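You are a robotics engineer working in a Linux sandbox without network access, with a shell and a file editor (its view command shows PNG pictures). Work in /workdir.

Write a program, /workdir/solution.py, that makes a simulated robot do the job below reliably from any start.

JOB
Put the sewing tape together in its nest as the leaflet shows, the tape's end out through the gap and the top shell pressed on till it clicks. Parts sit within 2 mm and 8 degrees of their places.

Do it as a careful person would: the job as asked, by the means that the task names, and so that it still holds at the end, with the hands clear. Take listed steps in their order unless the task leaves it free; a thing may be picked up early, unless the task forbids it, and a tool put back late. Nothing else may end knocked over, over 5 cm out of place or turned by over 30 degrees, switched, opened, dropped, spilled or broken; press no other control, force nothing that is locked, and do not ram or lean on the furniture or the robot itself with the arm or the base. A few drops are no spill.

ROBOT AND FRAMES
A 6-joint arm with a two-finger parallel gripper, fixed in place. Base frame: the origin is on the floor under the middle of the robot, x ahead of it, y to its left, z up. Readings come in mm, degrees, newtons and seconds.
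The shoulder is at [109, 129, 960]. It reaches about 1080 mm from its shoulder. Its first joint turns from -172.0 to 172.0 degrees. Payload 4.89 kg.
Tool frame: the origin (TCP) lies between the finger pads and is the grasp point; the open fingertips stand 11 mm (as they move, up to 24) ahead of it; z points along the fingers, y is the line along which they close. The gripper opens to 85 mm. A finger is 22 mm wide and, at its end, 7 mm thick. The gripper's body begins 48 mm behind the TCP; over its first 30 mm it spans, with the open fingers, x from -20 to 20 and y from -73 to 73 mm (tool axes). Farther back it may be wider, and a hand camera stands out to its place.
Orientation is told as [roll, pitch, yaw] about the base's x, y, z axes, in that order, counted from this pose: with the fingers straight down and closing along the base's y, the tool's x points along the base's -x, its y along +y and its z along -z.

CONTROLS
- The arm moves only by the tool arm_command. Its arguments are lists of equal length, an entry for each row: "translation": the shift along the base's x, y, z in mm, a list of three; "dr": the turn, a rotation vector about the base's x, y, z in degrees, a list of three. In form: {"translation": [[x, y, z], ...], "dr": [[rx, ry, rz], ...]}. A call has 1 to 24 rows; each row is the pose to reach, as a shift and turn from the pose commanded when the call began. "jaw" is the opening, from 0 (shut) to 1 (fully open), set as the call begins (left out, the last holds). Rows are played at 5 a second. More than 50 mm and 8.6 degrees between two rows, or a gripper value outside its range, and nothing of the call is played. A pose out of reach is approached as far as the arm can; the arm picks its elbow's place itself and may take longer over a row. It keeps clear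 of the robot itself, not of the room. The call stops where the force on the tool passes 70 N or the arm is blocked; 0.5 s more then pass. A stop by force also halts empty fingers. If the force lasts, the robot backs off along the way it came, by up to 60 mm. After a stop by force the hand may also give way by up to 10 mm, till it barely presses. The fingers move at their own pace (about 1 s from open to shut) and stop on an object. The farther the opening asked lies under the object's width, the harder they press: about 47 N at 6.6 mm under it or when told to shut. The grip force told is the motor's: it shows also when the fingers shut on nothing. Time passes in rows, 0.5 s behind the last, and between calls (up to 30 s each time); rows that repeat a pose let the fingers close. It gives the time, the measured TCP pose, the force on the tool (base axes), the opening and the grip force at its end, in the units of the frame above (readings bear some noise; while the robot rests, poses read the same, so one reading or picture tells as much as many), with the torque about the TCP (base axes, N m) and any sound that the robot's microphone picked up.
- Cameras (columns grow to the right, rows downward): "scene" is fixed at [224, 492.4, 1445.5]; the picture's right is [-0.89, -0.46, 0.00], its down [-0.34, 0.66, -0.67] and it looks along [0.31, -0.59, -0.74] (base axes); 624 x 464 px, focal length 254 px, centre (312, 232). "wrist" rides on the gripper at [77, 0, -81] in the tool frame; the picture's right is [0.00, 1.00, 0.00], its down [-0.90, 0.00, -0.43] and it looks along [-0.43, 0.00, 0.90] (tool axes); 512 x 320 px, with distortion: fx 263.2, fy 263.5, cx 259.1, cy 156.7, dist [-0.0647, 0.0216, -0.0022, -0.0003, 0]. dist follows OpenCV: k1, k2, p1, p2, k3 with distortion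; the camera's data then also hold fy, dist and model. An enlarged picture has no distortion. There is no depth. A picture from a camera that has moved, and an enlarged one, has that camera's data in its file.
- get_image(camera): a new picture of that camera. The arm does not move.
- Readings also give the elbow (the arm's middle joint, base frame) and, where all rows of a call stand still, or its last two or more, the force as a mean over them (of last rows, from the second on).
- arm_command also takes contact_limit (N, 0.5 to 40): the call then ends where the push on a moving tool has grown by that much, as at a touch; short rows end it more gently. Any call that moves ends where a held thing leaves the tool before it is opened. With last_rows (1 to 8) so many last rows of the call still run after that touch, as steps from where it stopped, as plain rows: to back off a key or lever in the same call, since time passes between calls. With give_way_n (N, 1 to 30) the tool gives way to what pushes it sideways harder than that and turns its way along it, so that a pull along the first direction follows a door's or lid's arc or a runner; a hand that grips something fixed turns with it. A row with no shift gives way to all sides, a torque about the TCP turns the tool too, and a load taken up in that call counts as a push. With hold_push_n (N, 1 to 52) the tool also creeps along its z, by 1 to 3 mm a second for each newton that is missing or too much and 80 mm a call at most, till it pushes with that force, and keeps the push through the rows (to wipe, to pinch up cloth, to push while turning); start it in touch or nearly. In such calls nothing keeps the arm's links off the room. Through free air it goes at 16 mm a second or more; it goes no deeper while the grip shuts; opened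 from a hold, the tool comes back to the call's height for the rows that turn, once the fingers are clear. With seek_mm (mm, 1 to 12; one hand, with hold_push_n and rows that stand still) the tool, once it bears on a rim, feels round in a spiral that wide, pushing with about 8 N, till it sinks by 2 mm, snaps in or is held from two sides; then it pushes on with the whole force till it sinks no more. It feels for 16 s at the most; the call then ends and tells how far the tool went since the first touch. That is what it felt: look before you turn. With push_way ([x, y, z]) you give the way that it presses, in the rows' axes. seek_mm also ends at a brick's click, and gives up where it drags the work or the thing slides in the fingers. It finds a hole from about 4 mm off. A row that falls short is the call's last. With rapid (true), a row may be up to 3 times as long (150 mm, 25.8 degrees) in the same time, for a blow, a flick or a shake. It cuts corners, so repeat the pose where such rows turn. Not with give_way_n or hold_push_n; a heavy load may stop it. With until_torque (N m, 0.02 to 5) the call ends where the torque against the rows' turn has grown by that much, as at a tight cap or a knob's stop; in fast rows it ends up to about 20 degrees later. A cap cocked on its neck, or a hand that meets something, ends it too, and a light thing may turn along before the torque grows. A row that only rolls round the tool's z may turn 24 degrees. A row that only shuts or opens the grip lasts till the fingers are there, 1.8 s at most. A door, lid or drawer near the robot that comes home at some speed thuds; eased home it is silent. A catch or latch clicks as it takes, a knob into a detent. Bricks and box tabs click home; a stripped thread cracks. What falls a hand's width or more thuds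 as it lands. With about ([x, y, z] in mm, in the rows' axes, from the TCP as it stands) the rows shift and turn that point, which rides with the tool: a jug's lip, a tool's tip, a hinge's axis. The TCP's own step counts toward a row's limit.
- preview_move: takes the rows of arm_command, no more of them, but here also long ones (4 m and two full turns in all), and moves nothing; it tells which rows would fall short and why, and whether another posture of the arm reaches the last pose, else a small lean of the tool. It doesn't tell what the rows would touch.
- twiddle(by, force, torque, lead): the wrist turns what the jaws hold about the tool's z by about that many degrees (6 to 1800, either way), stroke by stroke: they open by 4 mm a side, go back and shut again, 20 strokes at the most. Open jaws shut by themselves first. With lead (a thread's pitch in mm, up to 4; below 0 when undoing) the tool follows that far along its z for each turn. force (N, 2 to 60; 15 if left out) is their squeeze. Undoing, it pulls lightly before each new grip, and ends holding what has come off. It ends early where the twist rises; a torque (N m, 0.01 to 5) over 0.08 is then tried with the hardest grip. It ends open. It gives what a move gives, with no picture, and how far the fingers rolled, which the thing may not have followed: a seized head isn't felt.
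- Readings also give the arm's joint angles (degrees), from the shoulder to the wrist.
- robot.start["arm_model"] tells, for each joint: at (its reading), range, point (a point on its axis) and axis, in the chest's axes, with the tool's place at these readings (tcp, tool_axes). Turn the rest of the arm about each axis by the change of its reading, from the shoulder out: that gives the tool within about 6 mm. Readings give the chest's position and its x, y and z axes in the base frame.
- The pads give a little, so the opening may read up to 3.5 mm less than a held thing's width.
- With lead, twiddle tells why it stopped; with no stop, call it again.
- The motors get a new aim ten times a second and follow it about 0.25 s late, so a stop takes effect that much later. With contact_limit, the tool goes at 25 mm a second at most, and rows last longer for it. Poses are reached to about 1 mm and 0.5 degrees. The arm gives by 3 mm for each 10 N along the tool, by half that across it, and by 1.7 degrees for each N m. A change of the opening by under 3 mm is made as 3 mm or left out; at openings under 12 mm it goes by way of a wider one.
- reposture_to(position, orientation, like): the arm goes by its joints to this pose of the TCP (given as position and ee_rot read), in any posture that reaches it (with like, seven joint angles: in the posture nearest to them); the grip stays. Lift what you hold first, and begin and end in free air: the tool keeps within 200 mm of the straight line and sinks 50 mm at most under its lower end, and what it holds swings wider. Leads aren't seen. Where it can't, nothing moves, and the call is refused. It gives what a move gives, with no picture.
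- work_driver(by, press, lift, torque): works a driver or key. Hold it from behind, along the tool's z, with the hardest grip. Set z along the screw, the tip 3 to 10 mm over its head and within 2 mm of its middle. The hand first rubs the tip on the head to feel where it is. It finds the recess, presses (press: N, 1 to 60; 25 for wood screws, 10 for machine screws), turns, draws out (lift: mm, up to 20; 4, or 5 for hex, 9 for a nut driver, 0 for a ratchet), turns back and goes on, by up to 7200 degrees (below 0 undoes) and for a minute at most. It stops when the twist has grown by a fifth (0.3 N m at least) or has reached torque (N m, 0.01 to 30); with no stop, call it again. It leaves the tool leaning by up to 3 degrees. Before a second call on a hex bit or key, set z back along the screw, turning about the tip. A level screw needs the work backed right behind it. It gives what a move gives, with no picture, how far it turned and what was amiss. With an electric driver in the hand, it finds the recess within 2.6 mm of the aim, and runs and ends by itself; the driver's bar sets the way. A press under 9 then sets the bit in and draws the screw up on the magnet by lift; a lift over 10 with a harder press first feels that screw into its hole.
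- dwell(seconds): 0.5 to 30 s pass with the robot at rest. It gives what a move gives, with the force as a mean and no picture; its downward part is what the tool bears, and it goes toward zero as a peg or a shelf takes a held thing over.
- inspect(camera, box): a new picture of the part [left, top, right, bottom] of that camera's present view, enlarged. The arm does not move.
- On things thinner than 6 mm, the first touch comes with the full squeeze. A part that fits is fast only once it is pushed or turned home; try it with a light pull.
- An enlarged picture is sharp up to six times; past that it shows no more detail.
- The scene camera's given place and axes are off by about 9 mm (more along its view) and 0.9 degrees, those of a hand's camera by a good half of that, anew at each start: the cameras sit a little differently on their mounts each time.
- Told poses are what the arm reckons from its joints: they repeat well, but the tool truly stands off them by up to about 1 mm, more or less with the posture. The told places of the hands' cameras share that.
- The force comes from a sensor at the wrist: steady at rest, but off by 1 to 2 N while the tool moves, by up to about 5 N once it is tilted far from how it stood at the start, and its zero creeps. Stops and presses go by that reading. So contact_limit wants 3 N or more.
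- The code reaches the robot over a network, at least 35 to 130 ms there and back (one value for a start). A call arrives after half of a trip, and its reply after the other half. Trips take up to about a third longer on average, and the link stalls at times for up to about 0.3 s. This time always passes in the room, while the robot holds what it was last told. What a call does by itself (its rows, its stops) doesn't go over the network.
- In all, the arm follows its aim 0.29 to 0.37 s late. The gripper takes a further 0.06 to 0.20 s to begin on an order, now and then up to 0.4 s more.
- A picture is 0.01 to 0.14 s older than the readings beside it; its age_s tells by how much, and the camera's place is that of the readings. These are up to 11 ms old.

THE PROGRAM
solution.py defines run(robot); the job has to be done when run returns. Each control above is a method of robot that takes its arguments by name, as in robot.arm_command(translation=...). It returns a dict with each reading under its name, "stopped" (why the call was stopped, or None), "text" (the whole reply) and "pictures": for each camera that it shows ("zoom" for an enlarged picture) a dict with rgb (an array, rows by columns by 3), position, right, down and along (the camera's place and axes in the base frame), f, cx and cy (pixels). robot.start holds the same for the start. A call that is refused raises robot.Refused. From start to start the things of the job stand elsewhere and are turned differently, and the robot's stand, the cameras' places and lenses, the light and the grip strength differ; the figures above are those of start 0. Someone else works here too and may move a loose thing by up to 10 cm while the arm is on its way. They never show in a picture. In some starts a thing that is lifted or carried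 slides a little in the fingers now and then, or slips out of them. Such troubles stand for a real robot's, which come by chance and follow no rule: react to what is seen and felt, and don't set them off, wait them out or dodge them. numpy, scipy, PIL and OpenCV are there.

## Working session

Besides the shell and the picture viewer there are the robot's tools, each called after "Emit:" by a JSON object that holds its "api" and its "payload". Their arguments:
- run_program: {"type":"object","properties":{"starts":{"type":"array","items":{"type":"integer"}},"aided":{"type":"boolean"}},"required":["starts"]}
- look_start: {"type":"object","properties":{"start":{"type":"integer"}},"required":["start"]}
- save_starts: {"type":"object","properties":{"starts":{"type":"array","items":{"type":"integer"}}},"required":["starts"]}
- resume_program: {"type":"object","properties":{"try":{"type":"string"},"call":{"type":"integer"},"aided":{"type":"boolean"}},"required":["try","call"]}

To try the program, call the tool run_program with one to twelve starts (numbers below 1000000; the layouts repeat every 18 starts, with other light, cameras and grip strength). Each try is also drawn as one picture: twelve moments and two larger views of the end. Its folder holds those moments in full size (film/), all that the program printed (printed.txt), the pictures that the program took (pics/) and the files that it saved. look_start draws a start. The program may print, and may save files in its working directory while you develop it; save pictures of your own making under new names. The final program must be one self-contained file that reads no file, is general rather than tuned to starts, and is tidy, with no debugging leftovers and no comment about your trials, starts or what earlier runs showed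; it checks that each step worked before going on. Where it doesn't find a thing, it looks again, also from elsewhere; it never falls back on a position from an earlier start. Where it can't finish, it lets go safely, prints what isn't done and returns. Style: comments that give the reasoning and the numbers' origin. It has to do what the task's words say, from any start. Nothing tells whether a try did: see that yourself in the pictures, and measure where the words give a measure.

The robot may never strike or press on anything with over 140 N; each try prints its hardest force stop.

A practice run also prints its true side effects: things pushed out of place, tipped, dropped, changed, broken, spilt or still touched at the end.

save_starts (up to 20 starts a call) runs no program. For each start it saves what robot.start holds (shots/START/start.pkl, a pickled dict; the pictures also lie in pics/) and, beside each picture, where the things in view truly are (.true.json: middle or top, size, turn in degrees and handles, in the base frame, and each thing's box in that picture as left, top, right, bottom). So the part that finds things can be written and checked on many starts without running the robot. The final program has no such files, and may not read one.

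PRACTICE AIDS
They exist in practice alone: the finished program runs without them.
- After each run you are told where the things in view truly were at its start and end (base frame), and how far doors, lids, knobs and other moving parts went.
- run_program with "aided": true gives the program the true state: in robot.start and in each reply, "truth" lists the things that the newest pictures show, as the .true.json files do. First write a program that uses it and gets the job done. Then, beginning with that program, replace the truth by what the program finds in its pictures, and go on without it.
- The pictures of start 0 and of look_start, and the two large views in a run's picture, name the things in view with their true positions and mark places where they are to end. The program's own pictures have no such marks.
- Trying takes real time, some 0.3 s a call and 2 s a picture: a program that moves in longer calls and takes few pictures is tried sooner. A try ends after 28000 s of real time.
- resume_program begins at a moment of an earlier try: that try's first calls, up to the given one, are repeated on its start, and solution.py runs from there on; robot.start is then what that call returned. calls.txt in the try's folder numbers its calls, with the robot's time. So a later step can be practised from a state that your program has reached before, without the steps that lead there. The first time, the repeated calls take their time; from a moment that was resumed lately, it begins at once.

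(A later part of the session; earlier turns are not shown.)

```bash
cd /workdir && cat src/h_*.py src/i_*.py
```

```text
# ---------------------------------------------------------------- finding the nest and the parts

UPRIGHT = 6.0       # degrees: a smaller slant is within the error of a picture
COCKED = 40.0       # degrees: the most that a part slants by when it has caught on an edge
WORK_AREA = 400.0   # round the nest; farther off stand other jobs' things, which are not surveyed


class Finder(Traveller):
    """Surveys the bench, calibrates the camera and measures where the parts are."""

    def __init__(self, robot):
        super().__init__(robot)
        self.overview = []      # the views of the latest survey

    def survey(self, y, distance, near=430, far=1140):
        """Picture a strip of the bench in rows, each of three enlarged views side by side.
        The camera is on the far side of the hand, as far round as the last joint goes:
        that way the arm holds it straight over most of the bench."""
        size, views = 0.49 * distance, []
        for x in np.arange(near, far, 0.73 * size):
            point = np.array([x, y, self.bench.height])
            try:
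                self.aim_camera(point, distance, [148 + heading((640, y))])
            except Trouble:
                continue
            views += [self.eye.zoom(point + side * 0.95 * size * self.arm.tool[:3, 1], size)
                      for side in (-1, 0, 1)]
        return views

    def without_leaflet(self, views):
        """The leaflet shows the nest and the parts too, so it is left out."""
        views = [view.copy() for view in views]
        for view in views:
            view.hide(self.bench.leaflet)
        return views

    def learn_leaflet(self):
        """Find the leaflet in the survey, with the camera as it is now known."""
        for view in self.overview:
            view.camera = view.told @ self.eye.error
        face = find_leaflet(self.overview, self.bench.height)
        if face is not None:
            self.bench.leaflet = transform(face, LEAFLET_FACE)
        return self.without_leaflet(self.overview)

    def explore(self):
        """Survey the bench from high above, find the nest and calibrate on it."""
        bench = self.bench
        for y in (200, 0, 400, 200):
            self.overview += self.survey(y, 390)
            views = self.learn_leaflet()
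            bench.nest = find_nest(views, bench.height)
            if bench.nest is None:
                continue
            bench.wood = find_wood(views, bench.height, bench.nest)
            try:
                self.calibrate()
            except Trouble as trouble:
                print(f'{trouble}; looking for the nest again')
                continue
            bench.wood = find_wood(self.learn_leaflet(), bench.height, bench.nest)
            return
        raise GiveUp('the nest was not found')

    def calibrate(self):
        """Measure the camera's error and the nest's pose from four sides."""
        bench, views, frames = self.bench, [], []
        # Half of the views are from above, half are aslant like those of a held part.
        above, aslant = dict(distance=200.0), dict(distance=160.0, ray=32, lean=0)
        for yaw, wishes in ((140, aslant), (80, dict(distance=260.0)), (-40, aslant), (-100, above),
                            (-130, aslant), (0, above), (50, aslant), (150, above)):
            view = self.look(bench.nest[:3, 3], 110, yaws=yaw + np.array([0, -15, 15, -30, 30]), **wishes)
            frame, match = recognise([view], NEST_OUTLINE, [bench.nest], 24, (-12, 0, 12), (1, 1, 5))
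            if match > 0.6:
                views.append(view)
                frames.append(frame)
            if len(views) == 4:
                break
        else:
            raise Trouble('the nest does not show')
        bench.nest, _ = self.eye.calibrate(views, frames, np.mean([f[2, 3] for f in frames]))
        top = self.feel_plate()
        bench.nest, miss = self.eye.calibrate(views, frames, top)
        if miss > 0.4:
            raise Trouble('the views of the nest do not agree')
        bench.height = top - PLATE_HEIGHT
        self.overview += views

    def feel_plate(self):
        """The height of the nest's plate. A part may lie on it, so it is felt in several
        places until the two lowest agree."""
        heights = []
        for x, y in ((10, 0), (-12, 0), (0, 42), (0, -42), (38, 0)):
            place = tool_pose(heading(self.bench.nest[:3, 1]), 0, transform(self.bench.nest, (x, y, 0)))
            heights = sorted(heights + [self.feel_height(place, 0, self.bench.nest[2, 3], 24)])
            self.arm.shift(UP * 24)
            if len(heights) > 1 and heights[1] - heights[0] < 1.0:
                return np.mean(heights[:2])
        raise Trouble('the nest\'s plate was not felt')

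    def by_outline(self, part, views):
        """Places, as (score, position), where the views show something like the upright part.
        Those where a view may show some other known thing score lower."""
        bench, tall = self.bench, self.bench.tall_things()
        others = np.vstack([tall, tall * (1, 1, 0) + UP * bench.height, transform(bench.nest, NEST_FITTINGS)]
                           + bench.other_parts(part))
        found = sightings(self.without_leaflet(views), part, bench.height + PLATE_HEIGHT / 2)
        return [(score - 0.5 * (np.linalg.norm(np.cross(others - position, ray), axis=1).min() < 2), position)
                for score, position, ray in sorted(found, key=first_item, reverse=True)[:400]]

    def by_contrast(self, part, views):
        """Places, as (score, position), where something unknown lies on the bench."""
        bench, found = self.bench, []
        board = bench.wood[bench.wood[:, 2] < bench.height + 2 * PLATE_HEIGHT]
        for view in self.without_leaflet(views):
            for top in [transform(bench.nest, NEST_SURFACE), board] + bench.other_parts(part):
                body = np.vstack([top, top * (1, 1, 0) + UP * bench.height])
                view.hide(np.vstack([body + margin for margin in level_shifts(3, 6)]))
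            found += specks(view, bench.height + part.radius)
        return found

    def candidates(self, part, views, count):
        """The likeliest places of a part in these views, upright or fallen. Places far
        from the nest come last."""
        def best(found, number):
            places = [(score, pose(position)) for score, position in found]
            ranked = [(max(apart(place, nest) - 250, 0) / 1000 - score, place)
                      for score, place in places if apart(place, nest) < WORK_AREA]
            chosen = []
            for _, place in sorted(ranked, key=first_item):
                if len(chosen) < number and all(apart(place, other) > 12 for other in chosen):
                    chosen.append(place)
            return chosen

        nest = self.bench.nest
        upright = best(self.by_outline(part, views), count)
        yield from upright[:1]
        yield from best(self.by_contrast(part, views), 2)
        yield from upright[1:]

    def guesses(self, part):
        """Places to look for a part: where it was last, round there as far as someone
        may have moved it (100 mm), then all over the bench, in ever finer pictures."""
        bench = self.bench
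        last = bench.places.get(part)
        if last is None:
            yield from self.candidates(part, self.overview, 4)
        else:
            x, y = last[:2, 3]
            yield last
            in_seat = pose((x, y, bench.nest[2, 3] + part.seat))
            if bench.at_seat(part, last):       # it may have fallen over there
                yield pose((x, y, bench.height))
            elif bench.at_seat(part, in_seat):
                yield in_seat
            yield from self.candidates(part, self.survey(y, 270, x - 100, x + 110), 5)
            # A part that has tumbled among other things shows only from close by.
            for shift in np.vstack([level_shifts(12, 24), level_shifts(32, 32)]):
                yield pose(shift + (x, y, bench.height))
        middle = bench.nest[1, 3]
        self.overview = self.survey(middle, 390)
        yield from self.candidates(part, self.overview, 6)
        for side in (0, -230, 100):     # the leaflet stands on the left
            yield from self.candidates(part, self.survey(middle + side, 240), 6)

    def examine(self, part, guess):
        """Look closely where a part may be. Returns the views, the pose that fits them best and its match.
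        A part that does not seem to stand upright is also looked at aslant. One that was left in its
        seat can only be cocked; less of it has to show, as its height is felt next."""
        bench, outline, level = self.bench, part.outline, levelled(guess)
        in_nest, at_seat = apart(guess, bench.nest) < TOP.radius, bench.at_seat(part, guess)
        if part is TOP and BUTTON in bench.seated and in_nest:
            outline = TOP_WALL      # the button fills its hole there; its print still tells it
        point = np.r_[guess[:2, 3], bench.height + PLATE_HEIGHT * in_nest]
        middle, size = np.r_[point[:2], max(part.middle(guess)[2], point[2])], part.span + 30
        views = [self.look(middle, size)]
        frame, match = recognise(views, outline, [level], 3, (0,), (0.3, 0.3, 0), 0.8)
        if part is SPRING and at_seat and match > TRACE:    # only its height tells how it sits there
            return views, frame, SURE
        upright = attitudes(part, (0,), point)
        frame, match = max(recognise(views, outline, upright, 18, (0, 12, 24), (0.3, 0.3, 0)),
                           (frame, match), key=match_of)
        if match > SURE:
            return views, frame, match
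        if at_seat:
            cocked = [turned_about(level, middle, angle * direction(yaw))
                      for angle in (6, 12, 18) for yaw in range(0, 360, 15)]
            other, other_match = recognise(views, outline, cocked, 3, (0,), (5, 5, 0), 2.4)
        else:
            kinds = [attitudes(part, slants, point) for slants in ((12, 25), part.tumbles) if slants]
            other, other_match = max((recognise(views, outline, kind, 18, (0, 16), (5, 5, 0))
                                      for kind in kinds), key=match_of)
        if max(match, other_match) < (TRACE if at_seat else FAINT):
            return views, frame, match
        self.arm.grip(FULL_OPENING)     # the slanting view goes between the fingers
        # Of a drum or a spring on its side, one of the ends has to show.
        yaws = heading(other[:3, 2]) + np.array([0, 30, -30, 180, 150, -150])
        views.append(self.look(part.middle(frame if match > other_match else other), size,
                               yaws=yaws if part in (DRUM, SPRING) else None, ray=32, lean=0))
        from_above = match
        frame, match = recognise(views, outline, [frame], 2, (0,), (1, 1, 0))
        # From above, a part that slants the opposite way looks nearly the same.
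        waist = transform(other, UP * (part.waist if part.wide else part.height / 2))
        opposite = turned_about(other, waist, 180 * views[0].sight(waist))
        other, other_match = max((recognise(views, outline, [each], 2, (0,), (8, 8, 0))
                                  for each in (other, opposite)), key=match_of)
        if other_match > match + 0.1:
            frame, match = other, other_match
        # Aslant, a part's foot is often hidden, and from above these parts cannot be mistaken.
        if (part.wide or part is SPRING) and slant(frame) < UPRIGHT:
            match = max(match, from_above)
        return views, frame, match

    def identify(self, part, guess):
        """The view from above and the pose of a part near a guess, or None if what shows there is not it."""
        bench = self.bench
        views, frame, match = self.examine(part, guess)
        if match > FAINT and part in FACES and other_way_up(facing_view(views, frame), part, frame):
            over = frame @ pose(UP * 2 * part.waist) @ pitch(180)
            frame, match = recognise(views, part.outline, [over], 2, (0,), (2, 2, 0))
        overturned = part.keyed and slant(frame) > 90
        # Nothing else is green like the ring, coiled like the spring or in a part's very seat.
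        least = FAIR
        if part in (RING, SPRING) or bench.at_seat(part, guess) and bench.at_seat(part, frame):
            least = FAINT
        if overturned:      # glare blurs a shell's edge, while the drum alone passes for the spool's pocket
            least = SURE if part is SPOOL else FAINT
        # The drum's rim and bore can also pass for the button or the spring.
        twin = part is not DRUM and DRUM in bench.loose() and apart(frame, bench.places[DRUM]) < 5
        sunk = max(bench.height - transform(frame, part.surface())[:, 2].min(), 0.0)
        if match < least or twin or sunk > 6:
            return None
        # The distance is what a picture tells least well, and nothing lies deeper than the bench.
        ray = views[0].sight(frame[:3, 3])
        frame = shifted(frame, ray * sunk / ray[2])
        if part is SPRING and UPRIGHT < slant(frame) < 15:      # its sloping coils feign that much
            frame = pose(part.middle(frame) - UP * part.waist)
        elif part is TOP and overturned:        # only its hole then tells it from the lower shell
            frame = frame if match_in(facing_view(views, frame), TOP_HOLE, frame) > FAIR else None
        elif part.keyed:
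            frame = key_angle(facing_view(views, frame), part, frame)
        return None if frame is None else (views[0], frame)

    def find(self, part):
        """Find a part and note its pose. Returns the view that shows it from above."""
        for guess in self.guesses(part):
            try:
                found = self.identify(part, guess)
            except Trouble:
                continue
            if found:
                view, frame = found
                self.bench.places[part] = frame
                return view
        raise GiveUp(f'the {part.name} is nowhere to be seen')

    def confirm(self, part, first):
        """Look at a part again from where the tool is now. The first view fixed a ray on which
        it lies; this one tells where along that ray, and that it is still there. Returns
        whether the part rests flat on the bench, on the nest's plate or on its peg."""
        bench, outline = self.bench, part.outline
        frame, leeway = bench.places[part], 3
        if slant(frame) < UPRIGHT:
            frame, leeway = levelled(frame), 0.01
        view = self.eye.in_hand(part.middle(frame), part.span)
        ray = first.sight(frame[:3, 3])
        shifts = np.vstack([level_shifts(1, 0.5) + ray * depth for depth in np.arange(-8, 8.1, 0.4)])
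        frame, _ = search([first, view], outline, turns_of(outline, frame), shifts, 0.4)
        frame, _ = fit([first, view], outline, frame, (2, 2, 3, leeway, leeway, 0))
        if match_in(view, outline, frame) < TRACE:
            raise Trouble(f'the {part.name} is no longer where it was')
< truncated lines 274-362 >
...height + 0.4:
            return 0.0
        return min(clearance(tool, gap, obstacles) for gap in (part.width, part.width + slack))

    def cost(self, tool, room):
        """Ranks tool poses: room counts most, then a level closing line, a last joint off its
        stop and a short turn. Where a grip has failed, something unseen may be in the way, so
        another closing line is better."""
        repeats = sum((tool[:3, 1] @ other[:3, 1]) ** 4 for other in self.failed if apart(tool, other) < 20)
        at_stop = abs(posture(tool)[1]) > 155
        return 12 / min(room, 12) + 9 * abs(tool[2, 1]) + 2 * at_stop + self.turn_to(tool) / 200 + 8 * repeats

    def landing(self, part, hold, goals, obstacles, lifts=LIFTS):
        """The best way to bring a held part to one of these poses, as (cost, goal), or None.
        Where the fingers would meet something first, the part is let go a little higher."""
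        tall = self.bench.tall_things()
        for lift in lifts:
            options = []
            for goal in goals:
                goal = shifted(goal, UP * lift)
                tool = goal @ inverse(hold)
                room, view = self.room(tool, part, RELEASE, obstacles), beside(tool, 30)
                if room > 0.3 and reachable(view) and clearance(view, part.width, tall) > 8:
                    options.append((self.cost(tool, room) + lift, goal))
            if options:
                return min(options, key=first_item)
        return None

    def plan_grasp(self, part, goals):
        """The tool pose to take an upright or cocked part with, so that it can then be
        brought to one of the goals; None if there is no such pose."""
        base, obstacles = self.bench.places[part], self.bench.surface(without=part)
        base = base if slant(base) > UPRIGHT else levelled(base)
        around = np.vstack([obstacles, transform(base, part.extra)])
        least, best = np.inf, None
        for cost, grasp in grasps(part):
            if cost + 2 >= least:
                break
            options = []
            for turned in all_round(base, 5):
                room = self.room(turned @ grasp, part, SLACK, around)
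                if room > 0.7:
                    options.append((cost + self.cost(turned @ grasp, room), turned @ grasp))
            # A round part can be turned as needed on the way, so its best grasp will do.
            # The last lift is kept in reserve for a grip that turns out lower than planned.
            for cost, tool in sorted(options, key=first_item)[:None if part.keyed else 1]:
                hold = inverse(tool) @ base
                landing = cost + 1 < least and self.landing(part, hold, goals, obstacles, LIFTS[:-1])
                if landing and cost + landing[0] < least:
                    least, best = cost + landing[0], tool
        return best

    def plan_righting(self, part):
        """The tool pose to take a fallen part with. The fingers close along the axis that it
        has to be turned about, take it near the corner that will be their lowest, and lean so
        that the hand can then turn it far enough. For want of room, a shallow grip will do, or
        any grip that brings a narrow part into the open: askew or by its ends."""
        frame = self.bench.places[part]
        frame = frame if slant(frame) < 165 else levelled(frame) @ pose(turn=(180, 0, 0))
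        obstacles = np.vstack([self.bench.surface(without=part), transform(frame, part.extra)])
        # An overturned wide part is taken by the edge of its foot, on which it can swivel.
        contact = transform(frame, UP * (1.0 if part.wide and slant(frame) > 120 else part.waist))
        floor = max(self.bench.height, transform(frame, part.surface())[:, 2].min()) + 0.5
        yaws, full = heading(frame[:3, 2]) + np.arange(0, 360, 15), min(5.0, 0.7 * part.radius)
        # How far inside the pad's side and end the part is taken, and what that costs.
        spots = ((full, full, 0), (2.0, 2.5, 7), (2.0, 2.5 - DEEPER, 20))
        options = []
        for yaw, lean, (inset, depth, cost) in product(yaws, (-35, -20, 0, 15, 30, 45), spots):
            tool = tool_pose(yaw, lean)
            hold = inverse(tool) @ frame
            (loose, tight), skew = girths(part, hold), abs(hold[1, 2])
            side = 1 if part.wide and lean < 0 else -1      # a wide part stands out beyond both corners
            spot = (side * (PAD - inset), 0, fingertip(tight) - depth)
            tool = shifted(tool, contact - transform(tool, spot))
            rise = max(0.0, floor - self.lowest(tool, tight))
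            tool = shifted(tool, UP * rise)
            if rise > 0.65 * depth or part.wide and not is_square(hold) or not approachable(tool):
                continue
            room = min(clearance(tool, gap, obstacles) for gap in (tight, loose + SLACK))
            if room > 0.7:
                turned = tool_pose(0, righting_lean(hold, lean)) @ hold
                # It is to come down on its rim, not on its eyelet or the tape's end.
                cost += max(slant(turned), 30) / 2 + 12 * (part.extra @ turned[2, :3] < -12).any()
                cost += self.cost(tool, room) + abs(lean) / 8 + 40 * min(skew, 1 - skew)
                options.append((cost, tool))
        return min(options, key=first_item)[1] if options else None

    def reach_down(self, part, tool, supported):
        """Lower the open fingers to the grasp. Where they can, they first feel for the top
        that the part rests on. Returns how much higher than thought that top is. Where a thing
        just under them keeps the grip shallow, they go down onto it: under 2.5 mm they ride off."""
        arm, obstacles = self.arm, self.bench.surface(without=part)
        spare = self.lowest(tool) - self.bench.points(part)[:, 2].min()
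        feel = supported and clearance(shifted(tool, UP * (0.5 - spare)), arm.gap, obstacles) > 0.7
        cramped = not part.wide and clearance(shifted(tool, -UP * 2 * DEEPER), arm.gap, obstacles) == 0
        end = tool[2, 3] - spare * feel
        touched = self.lower(arm.aim[2, 3] - end + (4 if feel else DEEPER * cramped), step=1.5)
        error = (arm.tool[2, 3] - end) * touched
        if error > 2:
            raise Trouble(f'the fingers met something beside the {part.name}')
        if feel:
            self.check(arm.shift(UP * (tool[2, 3] + error - arm.aim[2, 3]), 2.0))
        return error * feel

    def pick(self, part, first, goals):
        """Take a part that the view first has just shown, so that it can be brought to one of the
        goals. Without goals, it is a fallen part that is to be righted. Tells whether there was room."""
        arm, bench = self.arm, self.bench

        def plan():
            return self.plan_righting(part) if goals is None else self.plan_grasp(part, goals)

        def widths(tool):
            return girths(part, inverse(tool) @ bench.places[part]) if goals is None else (part.width,) * 2

        def prepare(tool, height):
            """Open the fingers for a grasp. Returns the pose this high over the part."""
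            opening, top = widths(tool)[0] + SLACK, bench.points(part)[:, 2].max()
            if abs(arm.gap - opening) > 1.5:
                arm.grip(opening)
            return shifted(tool, UP * (top + height - self.lowest(tool)))

        if not part.wide and sum(apart(tool, bench.places[part]) < 20 for tool in self.failed) > 3:
            self.drag_free(part)
            raise Trouble(f'the {part.name} could not be gripped where it lay')
        tool = plan()
        if tool is None:
            return False
        self.travel(prepare(tool, 22))
        try:
            supported = self.confirm(part, first)
        except Trouble:
            self.failed.append(tool)    # if it is there, it may show better from another side
            raise
        tool = plan()
        if tool is None:
            return False
        start, (loose, tight) = prepare(tool, 4), widths(tool)
        if self.turn_to(start) > 10:
            self.travel(start)
        else:
            self.check(arm.move(start))
        self.failed.append(tool)
        frame = shifted(bench.places[part], UP * self.reach_down(part, tool, supported))
        hold = inverse(arm.tool) @ frame
        hold[1, 3] -= transform(hold, UP * part.waist)[1]       # the fingers centre it
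        arm.grip(tight - SQUEEZE)
        if arm.squeeze < 6 or arm.gap > loose + 1.5:
            arm.grip(max(arm.gap, loose) + SLACK)
            raise Trouble(f'the fingers did not close on the {part.name}')
        self.held, self.hold = part, hold
        del bench.places[part]
        # No part weighs as much as a newton, so a thing that resists is not one.
        if arm.feel(UP * 15, 15, 3.0) and arm.squeeze > 3:
            self.let_go(SLACK)
            raise Trouble(f'what seemed to be the {part.name} does not lift')
        self.check_grip()
        self.failed.clear()
        return True

    def let_go(self, slack=RELEASE):
        """Open the fingers a little, note where the part is left and rise over it."""
        part = self.held
        self.bench.places[part] = self.arm.tool @ self.hold
        self.held = None
        self.arm.grip(max(self.arm.gap, part.width) + slack)
        self.retreat(UP * (part.height + 12))

    def put_down(self, goals):
        """Set the held part down on the bench in one of these poses."""
        landing = self.landing(self.held, self.hold, goals, self.bench.surface())
        if landing is None:
            raise Trouble(f'there is no room to put the {self.held.name} down')
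        self.travel(shifted(landing[1], UP * 18) @ inverse(self.hold))
        self.lower(22, step=1.5)
        self.let_go(SLACK)

    def free_spots(self, part, near):
        """Places round the nest with room for a part and for the fingers, nearest first."""
        bench = self.bench
        obstacles = bench.surface(without=part)[:, :2]
        spots = [pose(np.r_[bench.nest[:2, 3], bench.height] + direction(angle) * radius)
                 for angle in range(0, 360, 15) for radius in (100, 125, 150, 175)]
        options = []
        for spot in spots:
            room = np.linalg.norm(obstacles - spot[:2, 3], axis=1).min() - part.span / 2
            if room > 0 and reachable(tool_pose(0, 0, spot[:3, 3] + UP * 90)):
                options.append((apart(spot, near) + 10 * max(0.0, 25 - room), spot))
        if not options:
            raise GiveUp(f'there is no room to put the {part.name} down')
        return [spot for _, spot in sorted(options, key=first_item)]

    def drag(self, way, length, push):
        """Draw the hand this far along a level way while it pushes down with this force."""
        arm, unloaded = self.arm, self.arm.force[2]
        for step in range(round(length / 1.3) + 1):
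            self.check(arm.nudge(1.3 * way * (step > 0) + UP * give(arm.force[2] - unloaded - push)))

    def drag_free(self, part):
        """Drag a narrow part that cannot be gripped toward the open, under the shut
        fingertips. They stick to it better than the ground does."""
        def room(way):
            return sum(np.hypot(*(walls - top - way * far).T[:2]).min() for far in (3, 12))

        points, obstacles = self.bench.points(part), self.bench.surface(without=part)
        top = np.r_[part.middle(self.bench.places[part])[:2], points[:, 2].max()]
        walls = obstacles[obstacles[:, 2] > points[:, 2].min() + 3]
        tools = [tool_pose(yaw, 0, top) @ pose((offset, 0, -fingertip(0)))
                 for offset in (0, 7.5) for yaw in range(0, 360, 15)]
        tools = [tool for tool in tools if approachable(tool) and clearance(tool, 0, obstacles) > 0.7]
        self.failed.clear()
        if not tools or not len(walls):
            raise Trouble(f'there is no room to grip the {part.name}')
        self.feel_height(max(tools, key=lambda tool: min(clearance(tool, 0, obstacles), 3)), 0, top[2], 8)
        self.drag(max(direction(np.arange(0, 360, 15)), key=room), 14, 5)
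        self.retreat(UP * 15)

    def set_aside(self):
        """Put the held part on a free spot. One that was not upright is turned toward
        upright as far as the hand can lean; from under 50 degrees it falls onto its foot."""
        part, arm, bench = self.held, self.arm, self.bench
        frame, obstacles = arm.aim @ self.hold, bench.surface()
        lean = righting_lean(self.hold, np.degrees(np.arcsin(arm.aim[2, 0])))
        steep = is_square(self.hold) and slant(tool_pose(0, lean) @ self.hold) > 50
        for spot in self.free_spots(part, frame):
            options = []
            for yaw in range(-180, 180, 15):
                tool = tool_pose(yaw, lean)
                tool = shifted(tool, spot[:3, 3] - part.middle(tool @ self.hold))
                tool = shifted(tool, UP * (bench.height - self.lowest(tool)))
                room = clearance(tool, arm.gap + SLACK, obstacles)
                # A leaning hand is easiest on the arm with the last joint near 45 degrees.
                strain = abs((abs(posture(tool)[1]) - 45) * lean) / 2000
                if room > 6 + 12 * steep and approachable(tool, 60):
                    options.append((self.cost(tool, room) + strain, tool))
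            if options:
                self.travel(shifted(min(options, key=first_item)[1], UP * 18))
                self.lower(24, step=1.5)
                if steep:   # its rim sticks to the bench, so it swivels some 50 degrees toward its foot
                    self.drag(-direction(heading((arm.tool @ self.hold)[:3, 2])), part.radius + 4, 10)
                return self.let_go(SLACK)
        raise GiveUp(f'there is no room to put the {part.name} down')

    def move_aside(self, part):
        """Bring a part to a free spot near the nest, and nearer to upright if it has
        fallen. If it is hemmed in, its nearest neighbour is moved instead, or else it is dragged."""
        bench, hemmed = self.bench, []
        while part:
            first, frame = self.find(part), bench.places[part]
            spot = all_round(self.free_spots(part, frame)[0], 30)
            # A part that is only cocked can also be taken like an upright one; a narrow one best so.
            # After a failed grip, the other way comes first.
            ways = [spot] * (slant(frame) < COCKED) + [None] * (slant(frame) > UPRIGHT)
            for goals in reversed(ways) if (part.wide + len(self.failed)) % 2 else ways:
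                if self.pick(part, first, goals):
                    return self.set_aside()
            hemmed.append(part)
            near = [other for other in bench.loose() if other not in hemmed and bench.gap(other, frame) < 60]
            part = min(near, key=lambda other: bench.gap(other, frame), default=None)
        if hemmed[0].wide:
            raise Trouble(f'there is no room to grip the {hemmed[0].name}')
        self.drag_free(hemmed[0])
```

```bash
cd /workdir && cat src/j_*.py src/k_*.py src/l_*.py
```

```text
# ---------------------------------------------------------------- fitting the parts

# Where else to try a part that does not go in: the parts' play and chamfers take up
# about 0.6 mm, so these tries cover errors of up to 2 mm.
RETRIES = np.vstack([np.zeros(3), 0.9 * direction(np.arange(0, 360, 60)),
                     1.6 * direction(np.arange(30, 360, 60))])


class Fitter(Handler):
    """Puts parts into the nest and checks them there."""

    def seats(self, part):
        """The poses that are right for a part in the nest."""
        seat = shifted(self.bench.nest, UP * part.seat)
        return [seat] if part.keyed else all_round(seat)

    def see_hold(self):
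        """Measure how the part lies in the hand. A part that has slid is not trusted:
        one view cannot tell how much of that was downward."""
        part, arm = self.held, self.arm
        view = self.eye.in_hand(part.middle(arm.tool @ self.hold), part.span)
        frame, axes = arm.tool @ self.hold, spin(heading(arm.tool[:3, 0]))[:3, :3]
        # The spring's coils also fit one coil further on, so the expected place is favoured.
        (near, near_score), (far, far_score) = (
            search([view], part.outline, turns_of(part.outline, frame),
                   np.arange(-reach, reach + 0.1, 0.25)[:, None] * axes[:, 0], 0.3) for reach in (0.75, 7))
        seen, share = fit([view], part.outline, far if far_score > 1.25 * near_score else near,
                          (2, 0.3, 0.2, 0.3, 0.5, 0), axes)
        if share > FAINT:
            self.hold = inverse(arm.tool) @ seen
        # Only the wide parts show in one view that they have tilted.
        tilted, better = fit([view], part.outline, seen, (2, 0.5, 2, 3, 3, 0), axes)
        if (share > FAINT and apart(seen, frame) > 1.6
                or part.wide and better > max(share + 0.1, FAINT) and slant(tilted) > 3.2):
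            raise Trouble(f'the {part.name} has slid in the fingers')

    def see_stack(self):
        """Check that the last part is still in place, and tell how far the axis of the nest
        or the lower shell is from its told place, as seen from where the tool is."""
        bench = self.bench
        view = self.eye.in_hand(bench.nest[:3, 3], 80)
        view.hide(transform(self.arm.tool @ self.hold, self.held.surface() * 1.05))
        outline = LOWER.outline if bench.seated else NEST_OUTLINE
        frame, _ = search([view], outline, [bench.nest], level_shifts(3, 0.5), 0.5)
        frame, share = fit([view], outline, frame, (1, 1, 0.05, 0.02, 0.02, 0))
        shift = (frame[:3, 3] - bench.nest[:3, 3]) * (1, 1, 0)
        if not bench.seated:
            return shift * (share > FAINT)
        last = bench.seated[-1]
        place = shifted(self.seats(last)[0], shift)
        if last is not SPRING:      # aslant, it hardly shows on the white hub; the button's height checks it
            place, _ = search([view], last.outline, [place], level_shifts(1.2, 0.3), 0.3)
            share = min(share, fit([view], last.outline, place, (1, 1, 0.2, 1, 1, 0))[1])
        if share < FAINT:
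            raise Trouble(f'the {bench.seated.pop().name} does not show in its place any more')
        return shift

    def sink(self, height):
        """Lower the tool to this height; tells whether the part went in that far. After
        a first touch, a firmer push lets a chamfer draw it to the middle."""
        for limit in (TOUCH, 8):
            self.lower(self.arm.tool[2, 3] - height + 1, limit)
            if self.arm.tool[2, 3] < height + 1.2:
                return True
        return False

    def insert(self, part):
        """Bring the held part beside the nest, measure both, lower it in and let go."""
        arm, bench = self.arm, self.bench
        landing = self.landing(part, self.hold, self.seats(part), bench.surface())
        if landing is None:
            raise Trouble(f'the {part.name} cannot be fitted as it is held')
        planned = landing[1] @ inverse(self.hold)
        # This much over the stack, it also passes if it has slid down a little.
        entry = bench.stack_top() + 7 - landing[1][2, 3]
        self.travel(beside(planned, entry + 1))
        self.see_hold()
        tool = shifted(planned, (landing[1] - planned @ self.hold)[:3, 3] + self.see_stack())
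        self.check(arm.move(shifted(tool, UP * entry), 12.0))
        for offset in RETRIES:
            if offset.any():
                self.check(arm.shift(UP * 2.5))
                self.check(arm.move(shifted(tool, offset + UP * (arm.aim[2, 3] - tool[2, 3]))))
            if self.sink(tool[2, 3]):
                return self.let_go()
        raise Trouble(f'the {part.name} does not go in')

    def looks_seated(self, part):
        """Whether the part was seen on the nest's axis and turned the right way, with a margin
        to the job's 8 degrees. A part that is down in its seat has only 1 mm of play, so
        its height, which is felt next, settles the job's 2 mm."""
        frame, nest = self.bench.places[part], self.bench.nest
        turn = turn_between(nest, frame) * part.keyed
        return apart(frame, nest) < 2.4 and slant(frame) < UPRIGHT and abs(turn) < 6

    def feel_seated(self, part):
        """Tamp a part with the fingertips; returns how much higher than its seat it stands."""
        seat, (gap, height) = self.seats(part)[0], part.probe
        yaws = yaw_and_lean(self.arm.tool)[0] + np.array([0, -30, 30, -60, 60, -120, 120])
        tools = [tool_pose(yaw, 0, seat[:3, 3] + UP * 60) for yaw in yaws]
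        tool = next(filter(reachable, tools), tools[0])
        doubt = max(self.bench.stack_top() - seat[2, 3], 6) + 2
        return self.feel_height(tool, gap, seat[2, 3] + height, doubt) - seat[2, 3] - height

    def sweep_tape(self, turn):
        """Turn the seated spool, which is off by this angle, by the tape's end. The fingers come down on
        both sides of it, clear of the shells and over the nest's arcs, and close to just over its 4 mm."""
        arm, place = self.arm, (TOP.radius + 2.5 + PAD, 0, 6 + fingertip(0))
        opening = 2 * (np.abs(transform(spin(turn), SPOOL.extra)[:, 1]).max() + SLACK)
        tools = [self.bench.nest @ tool_pose(yaw, 0, place) for yaw in (0, 180)]
        tool = min(filter(approachable, tools), key=self.turn_to, default=tools[0])
        arm.grip(opening)
        self.travel(shifted(tool, UP * 24))
        if not self.lower(24, step=1.5):
            arm.grip(6)
            arm.grip(opening)
        self.retreat(UP * 24)

    def centre_tape(self):
        """Bring the tape's end to the middle of the gap. Tells whether it is seen there,
        with a margin to the job's 8 degrees."""
        seat = self.seats(SPOOL)[0]
        for limit, distance in ((3, 150), (3, 150), (4, 190), (5, 130), (6, 170)):
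            frame = key_angle(self.look(transform(seat, SPOOL.extra.mean(0)), 50, distance), SPOOL, seat)
            if frame is None:
                continue
            if abs(turn_between(seat, frame)) < limit:
                return True
            self.sweep_tape(turn_between(seat, frame))
        return False

    def press(self):
        """Press the top shell on with both fingertips, on either side of the button. The
        arm gives, so each step of 2 mm adds about 5 N. Tells whether it clicked."""
        arm = self.arm
        start, unloaded = arm.aim, arm.force[2]
        clicked = False
        for _ in range(16):
            stopped = arm.nudge(-2 * UP)
            clicked = 'snap' in arm.heard or 'click' in arm.heard
            # Push fits take up to 45 N, and the arm stops by itself at 70.
            if stopped or clicked or arm.force[2] - unloaded > 54:
                break
        self.retreat(UP * (start[2, 3] + 8 - arm.aim[2, 3]))
        return clicked


# ---------------------------------------------------------------- a button that sticks in the top shell

WEDGED_HEIGHT = 11.5    # of such a button's foot; about level with the nest's plate
FREE = TOP.radius + BUTTON.radius
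# The plate's edges behind which a gap in the nest leaves room for the button: direction and distance.
OPEN_EDGES = {0: PLATE_SIZE[0] / 2, 90: PLATE_SIZE[1] / 2, -90: PLATE_SIZE[1] / 2}


class Loosener(Fitter):
    """The button may be found jammed in the top shell's rim, its flange through the wall.
    The shell is then backed against the nest's plate and the button worked out onto it."""

    def see_wedge(self):
        """Find the top shell; tells whether the button may stick in it, and notes where. The last
        millimetre of flange in the wall does not show, so within 3 mm only a pull can tell."""
        bench = self.bench
        self.find(TOP)
        level = pose(np.r_[bench.places[TOP][:2, 3], bench.height + WEDGED_HEIGHT])
        view = self.eye.zoom(level[:3, 3], 2 * (FREE + 12))
        shifts = level_shifts(FREE + 3, 0.8)
        # The shell's white print must not pass for the cap, so places that are mostly red are left out.
        redness = sample(view.channel('red', 2 * view.scale(level[:3, 3])),
                         view.project(BUTTON.middle(level) + shifts))
        shifts = shifts[(np.hypot(*shifts.T[:2]) < FREE + 3) & ~(redness > 0.15)]
        frame, score = search([view], BUTTON_CAP, [level], shifts, 0.8)
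        frame, share = fit([view], BUTTON_CAP, frame, (1, 1, 0.3, 3, 3, 0))
        if score < FAINT or share < TRACE:
            return False
        bench.places[BUTTON] = pose(frame[:3, 3])
        return True

    def is_backed(self, shell, out):
        """Whether one of the plate's open edges stands square before the shell in the direction out."""
        nest = self.bench.nest
        ahead = transform(inverse(nest), shell[:3, 3] + direction(out) * (TOP.radius + 9))
        askew = np.abs(wrap(out + 180 - heading(nest[:3, 0]) - np.array(list(OPEN_EDGES)))).min()
        return askew < 25 and (np.abs(ahead[:2]) < PLATE_SIZE / 2).all()

    def back_shell(self, out):
        """Stand the shell at the plate's freest edge, with the button toward the plate."""
        bench = self.bench
        first = self.find(TOP)
        others = np.vstack([bench.leaflet, bench.wood]
                           + [bench.points(part) for part in bench.loose() if part not in (TOP, BUTTON)])
        turn, options = wrap(heading(bench.places[TOP][:3, 0]) - out), []
        for angle, half in OPEN_EDGES.items():
            edge = bench.nest @ spin(angle + 180) @ pose((-half, 0, -PLATE_HEIGHT))
            middle_and_rim = transform(edge, [(-28, 0, 0), (-4, 0, 0)])
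            room = min(np.hypot(*(others - point).T[:2]).min() for point in middle_and_rim)
            if abs(posture(edge @ FINGERS_DOWN)[1]) < 135:
                options.append((-min(room, 55), angle, edge @ pose((-TOP.radius - 1, 0, 0)) @ spin(turn)))
        goal = min(options)[2]
        if not self.pick(TOP, first, [goal]):
            raise Trouble('there is no room to grip the top shell')
        del bench.places[BUTTON]
        self.put_down([goal])

    def push_button(self, shell, out, radius):
        """Push a deeply set button outward with the fingertips' edge. Their other edge
        holds the shell down, or it would tip over the plate's edge."""
        arm, way = self.arm, direction(out)
        arm.grip(0)
        start = shell[:3, 3] + way * (radius - BUTTON.width / 2 - PAD - 1.5)
        start[2] = self.bench.height + TOP.height + fingertip(0) + 12
        self.travel(tool_pose(out, -4, start))
        unloaded = arm.force
        self.lower(16)

        def push(force):
            for _ in range(30):
                felt = arm.force - unloaded
                missing = force + felt @ way
                if abs(missing) < 2.5 or (arm.tool[:3, 3] - start) @ way > FREE - radius:
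                    return
                excess = felt[2] - 5 - 0.35 * abs(felt @ way)
                self.check(arm.nudge(way * np.clip(missing / 4, -3, 2) + UP * give(excess)))

        try:
            # The force stays under the arm's own stop; small twists make the button creep.
            push(59)
            for twist in (6, -12, 6):
                push(54)
                self.check(arm.move(arm.aim @ spin(twist), 1.0))
            push(59)
            push(5)
        finally:
            self.retreat(UP * 25 - way * 2)

    def rock_button(self, button, out):
        """Grip the cap and pull. A button that comes away is put aside; one that holds
        is rocked and twisted, so that the shell's weight works it out."""
        arm, way, tip = self.arm, direction(out), fingertip(BUTTON.width)
        arm.grip(BUTTON.width + 8)
        grasp = tool_pose(out, 0, np.r_[button[:2, 3], self.bench.height + TOP.height + 0.3 + tip])
        self.travel(shifted(grasp, UP * 12))
        self.lower(12)
        arm.grip(0)
        if arm.gap > BUTTON.width - 3:
            hold = inverse(arm.tool) @ pose(np.r_[arm.tool[:2, 3], button[2, 3]])
            if not arm.feel(way * 12, 4):
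                self.held, self.hold = BUTTON, hold
                del self.bench.places[BUTTON]
                return self.set_aside()
            rock, zero = 12 * direction(out - 90), np.zeros(3)
            for turn, shift in ((rock, 2 * way + UP), (20 * UP, zero), (-40 * UP, zero), (20 * UP, zero),
                                (-rock, -2 * way - UP)):
                goal = turned_about(arm.aim, transform(arm.aim, UP * (tip - 1)), turn)
                if arm.play(path(arm.aim, shifted(goal, shift), 2.0, 2.0)):
                    break
        arm.grip(BUTTON.width + 8)
        self.retreat(UP * 15)

    def loosen(self):
        """One round of work on a button that was just seen wedged."""
        shell, button = self.bench.places[TOP], self.bench.places[BUTTON]
        out, radius = heading(button[:3, 3] - shell[:3, 3]), apart(shell, button)
        if not self.is_backed(shell, out):
            self.back_shell(out)
        elif radius < TOP.radius - 0.5:
            self.push_button(shell, out, radius)
        else:
            self.rock_button(button, out)


# ---------------------------------------------------------------- the job

NEST_ROOM = 42.0    # the tape's end and the fingers reach this far from the nest's axis
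SNAP = 1.0          # the top shell sinks by this much as it clicks


class Job(Loosener):
    """Works through the leaflet's steps."""

    def __init__(self, robot):
        super().__init__(robot)
        self.rounds = 0         # spent on the part whose turn it is
        self.clicked = False

    def persist(self, step, tries, what):
        """Repeat a step till it tells that it is done. Each try begins with an empty
        hand and a new look, whatever went wrong in the last."""
        for _ in range(tries):
            try:
                if self.held:
                    self.set_aside()
                if step():
                    return
            except Trouble as trouble:
                print(f'{trouble}; trying again')
        raise GiveUp(f'{what} did not work')

    def take_stock(self, parts):
        """Find parts, so that the hand can keep clear of them. One that is missing
        now is looked for again when its turn comes."""
        for part in parts:
            try:
                self.find(part)
            except GiveUp as reason:
                print(reason)

    def free_button(self):
        """Work on the wedged button; tells whether it is seen to lie free."""
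        if self.see_wedge():
            self.loosen()
            return False
        self.find(BUTTON)
        return True

    def advance(self):
        """Take the next part a step further; tells whether the tape is finished."""
        bench = self.bench
        part = STEPS[len(bench.seated)]
        self.rounds += 1
        # A part takes two rounds. When it takes twice as many, another may have got in its way.
        if self.rounds % 4 == 0:
            self.take_stock([other for other in bench.loose() if other is not part])
        for other in bench.loose():
            if other is not part and bench.gap(other, bench.nest) < NEST_ROOM:
                self.move_aside(other)
        first = self.find(part)
        if not self.looks_seated(part):
            if part is TOP and bench.gap(TOP, bench.nest) > NEST_ROOM and not self.centre_tape():
                raise Trouble('the tape\'s end is not seen in the gap')
            if slant(bench.places[part]) > UPRIGHT or not self.pick(part, first, self.seats(part)):
                self.move_aside(part)
                return False
            self.insert(part)
            # The next round looks at the part in its seat. The spring is only felt there.
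            if part is not SPRING:
                return False
        elif part is TOP and not self.clicked and not self.centre_tape():   # the shell may have dragged it
            self.move_aside(part)
            return False
        proud = self.feel_seated(part)
        if not -0.9 - SNAP * (part is TOP) < proud < 0.9:
            print(f'the {part.name} stands {proud:.1f} mm off its seat; fitting it anew')
            self.move_aside(part)
            if proud < 0:       # something is missing under it
                del bench.seated[-1:]
        elif part is not TOP or self.close():
            bench.places[part] = levelled(bench.places[part])
            bench.places[part][2, 3] = self.seats(part)[0][2, 3]
            bench.seated.append(part)
            self.rounds = 0
        return len(bench.seated) == len(STEPS)

    def close(self):
        """Press the top shell on; tells whether it is then seen and felt to be home."""
        self.clicked = self.press() or self.clicked
        self.find(TOP)
        return self.looks_seated(TOP) and self.feel_seated(TOP) < (0.0 if self.clicked else -0.6 * SNAP)

    def assemble(self):
        self.explore()
        wedged = self.see_wedge()
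        self.take_stock([part for part in STEPS if part not in self.bench.places])
        if wedged:
            self.persist(self.free_button, 24, 'freeing the button from the top shell')
        self.persist(self.advance, 80, 'fitting the parts')

    def withdraw(self):
        """Put down what is held, on a free spot or else right here, and lift the hand clear."""
        def put_down_here():
            self.lower(self.lowest(self.arm.tool) - self.bench.height + 3, step=2.0)
            self.let_go(SLACK)

        for put_down in (self.set_aside, put_down_here):
            try:
                if self.held:
                    put_down()
            except (Trouble, GiveUp, self.arm.robot.Refused) as reason:
                print(reason)
        clear = shifted(self.arm.aim, UP * max(0.0, self.bench.height + 160 - self.lowest(self.arm.aim)))
        if self.arm.move(clear):    # it may stop once, as the last touch of the fingers goes
            self.arm.move(clear)


def run(robot):
    job = Job(robot)
    try:
        job.assemble()
        print('The sewing tape is put together and its top shell is pressed home.')
    except (GiveUp, Trouble, robot.Refused) as reason:
        left = ', '.join(part.name for part in STEPS if part not in job.bench.seated)
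        print(f'Stopped: {reason}. Not fitted: {left}.')
    job.withdraw()
```

```bash
cd /workdir && tail -12 src/h_finder.py && sed -n 1,85p src/i_handler.py
```

```text
        frame, _ = fit([first, view], outline, frame, (2, 2, 3, leeway, leeway, 0))
        if match_in(view, outline, frame) < TRACE:
            raise Trouble(f'the {part.name} is no longer where it was')
        foot = transform(frame, part.surface())[:, 2].min()
        supports = [bench.height, bench.nest[2, 3]] + [bench.height + PEG_HEIGHT] * (part is RING)
        support, doubt = min(supports, key=lambda height: abs(height - foot)), 2.5
        # Views that differ little tell the height poorly, but a part on its own must lie on the bench.
        if np.hypot(*(bench.surface(without=part) - frame[:3, 3]).T[:2]).min() > part.radius + 3:
            support, doubt = bench.height, PLATE_HEIGHT - 2.5
        supported = abs(support - foot) < doubt and not UPRIGHT < slant(frame) < COCKED
        bench.places[part] = shifted(frame, UP * (support - foot) * supported)
        return supported


# ---------------------------------------------------------------- picking up and putting down

SQUEEZE = 4.0       # the opening asked lies this far under a part's width: about 25 N
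SLACK = 6.0         # the open fingers' room round a part that they are to take
RELEASE = 3.5       # the same on letting go: the least change that the gripper makes
PAD = 11.0          # half a finger's width
DEEPER = 1.3        # how far under a grasp the fingers go on to what stands in their way
SQUARE = 0.3        # the sine of the most that a wall may be askew to the pads and still hold
LEANS = np.arange(-20, 61, 2.5)     # farther, the camera or the hand's body would meet the bench
LIFTS = (0, 0.6, 1.2, 1.8, 2.4)     # heights over its goal at which a part may be let go
STAND_OFF = 48.0    # this far beside its goal, a held part leaves the camera a free view of it


def beside(tool, rise):
    """The pose above and behind this one from which the goal is looked at."""
    return shifted(tool, UP * rise - STAND_OFF * direction(heading(tool[:3, 0])))


def grasps(part):
    """Ways to hold an upright part, as (cost, tool pose in the part's frame). The tool
    leans only for reach, and is set off along its pads only for room. A leaning pad
    is centred on the part 3 mm above its lowest corner."""
    tip, ways = fingertip(part.width), []
    for rank, tips in enumerate(part.tips):
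        for offset in (0,) if part.wide else (0, 4, -4, 7.5, -7.5):
            ways.append((3 * rank + abs(offset) / 2, tool_pose(0, 0, (offset, 0, tips + tip))))
        for lean in (10, 18, 26, 32, 38, 44, 50):
            corner = transform(tool_pose(0, lean), (-PAD, 0, tip))
            inset = min(3 / np.tan(np.radians(2 * lean)), 6.0) + 1
            ways.append((6 * rank + 8 + lean / 3, tool_pose(0, lean, (inset, 0, tips - 0.2) - corner)))
    return sorted(ways, key=first_item)


def girths(part, hold):
    """How wide a fallen part is between the fingers, before and after they have squared it up."""
    skew = min(abs(hold[1, 2]), 1.0)
    before = 2 * (part.radius * np.sqrt(1 - skew ** 2) + (part.height - part.waist) * skew)
    return before, 2 * part.radius if is_square(hold) else part.height


def is_square(hold):
    """Whether a part is held by its wall, not askew or by its ends."""
    return abs(hold[1, 2]) < SQUARE


def righting_lean(hold, lean):
    """The lean that brings a part, taken at this lean, nearest to upright."""
    leans = [lean, *LEANS] if is_square(hold) else [lean]
    return min(leans, key=lambda angle: slant(tool_pose(0, angle) @ hold))


def give(excess):
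    """The step (mm) that sheds this much force (N): a little under the arm's 3 mm per 10 N."""
    return np.clip(excess / 4, -2, 2)


def approachable(tool, rise=45.0):
    """Whether the arm reaches a pose, and the way down to it."""
    return reachable(tool) and reachable(shifted(tool, UP * rise))


def all_round(frame, step=15):
    return [frame @ spin(angle) for angle in range(0, 360, step)]


class Handler(Finder):
    """Picks parts up, stands them upright and puts them down."""

    def __init__(self, robot):
        super().__init__(robot)
        self.failed = []    # the grips that were tried since the last good one

    def room(self, tool, part, slack, obstacles):
        """The hand's least distance to other things, shut on a part and open; 0 if the
        arm cannot get there from above."""
        if not approachable(tool):
            return 0.0
        if transform(tool, box_corners(hand_boxes(part.width)))[..., 2].min() < self.bench.height + 0.4:
            return 0.0
        return min(clearance(tool, gap, obstacles) for gap in (part.width, part.width + slack))

    def cost(self, tool, room):
        """Ranks tool poses: room counts most, then a level closing line, a last joint off its
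```

```bash
cd /workdir && cp solution.py final_v6.py
```

```text
(no output)
```

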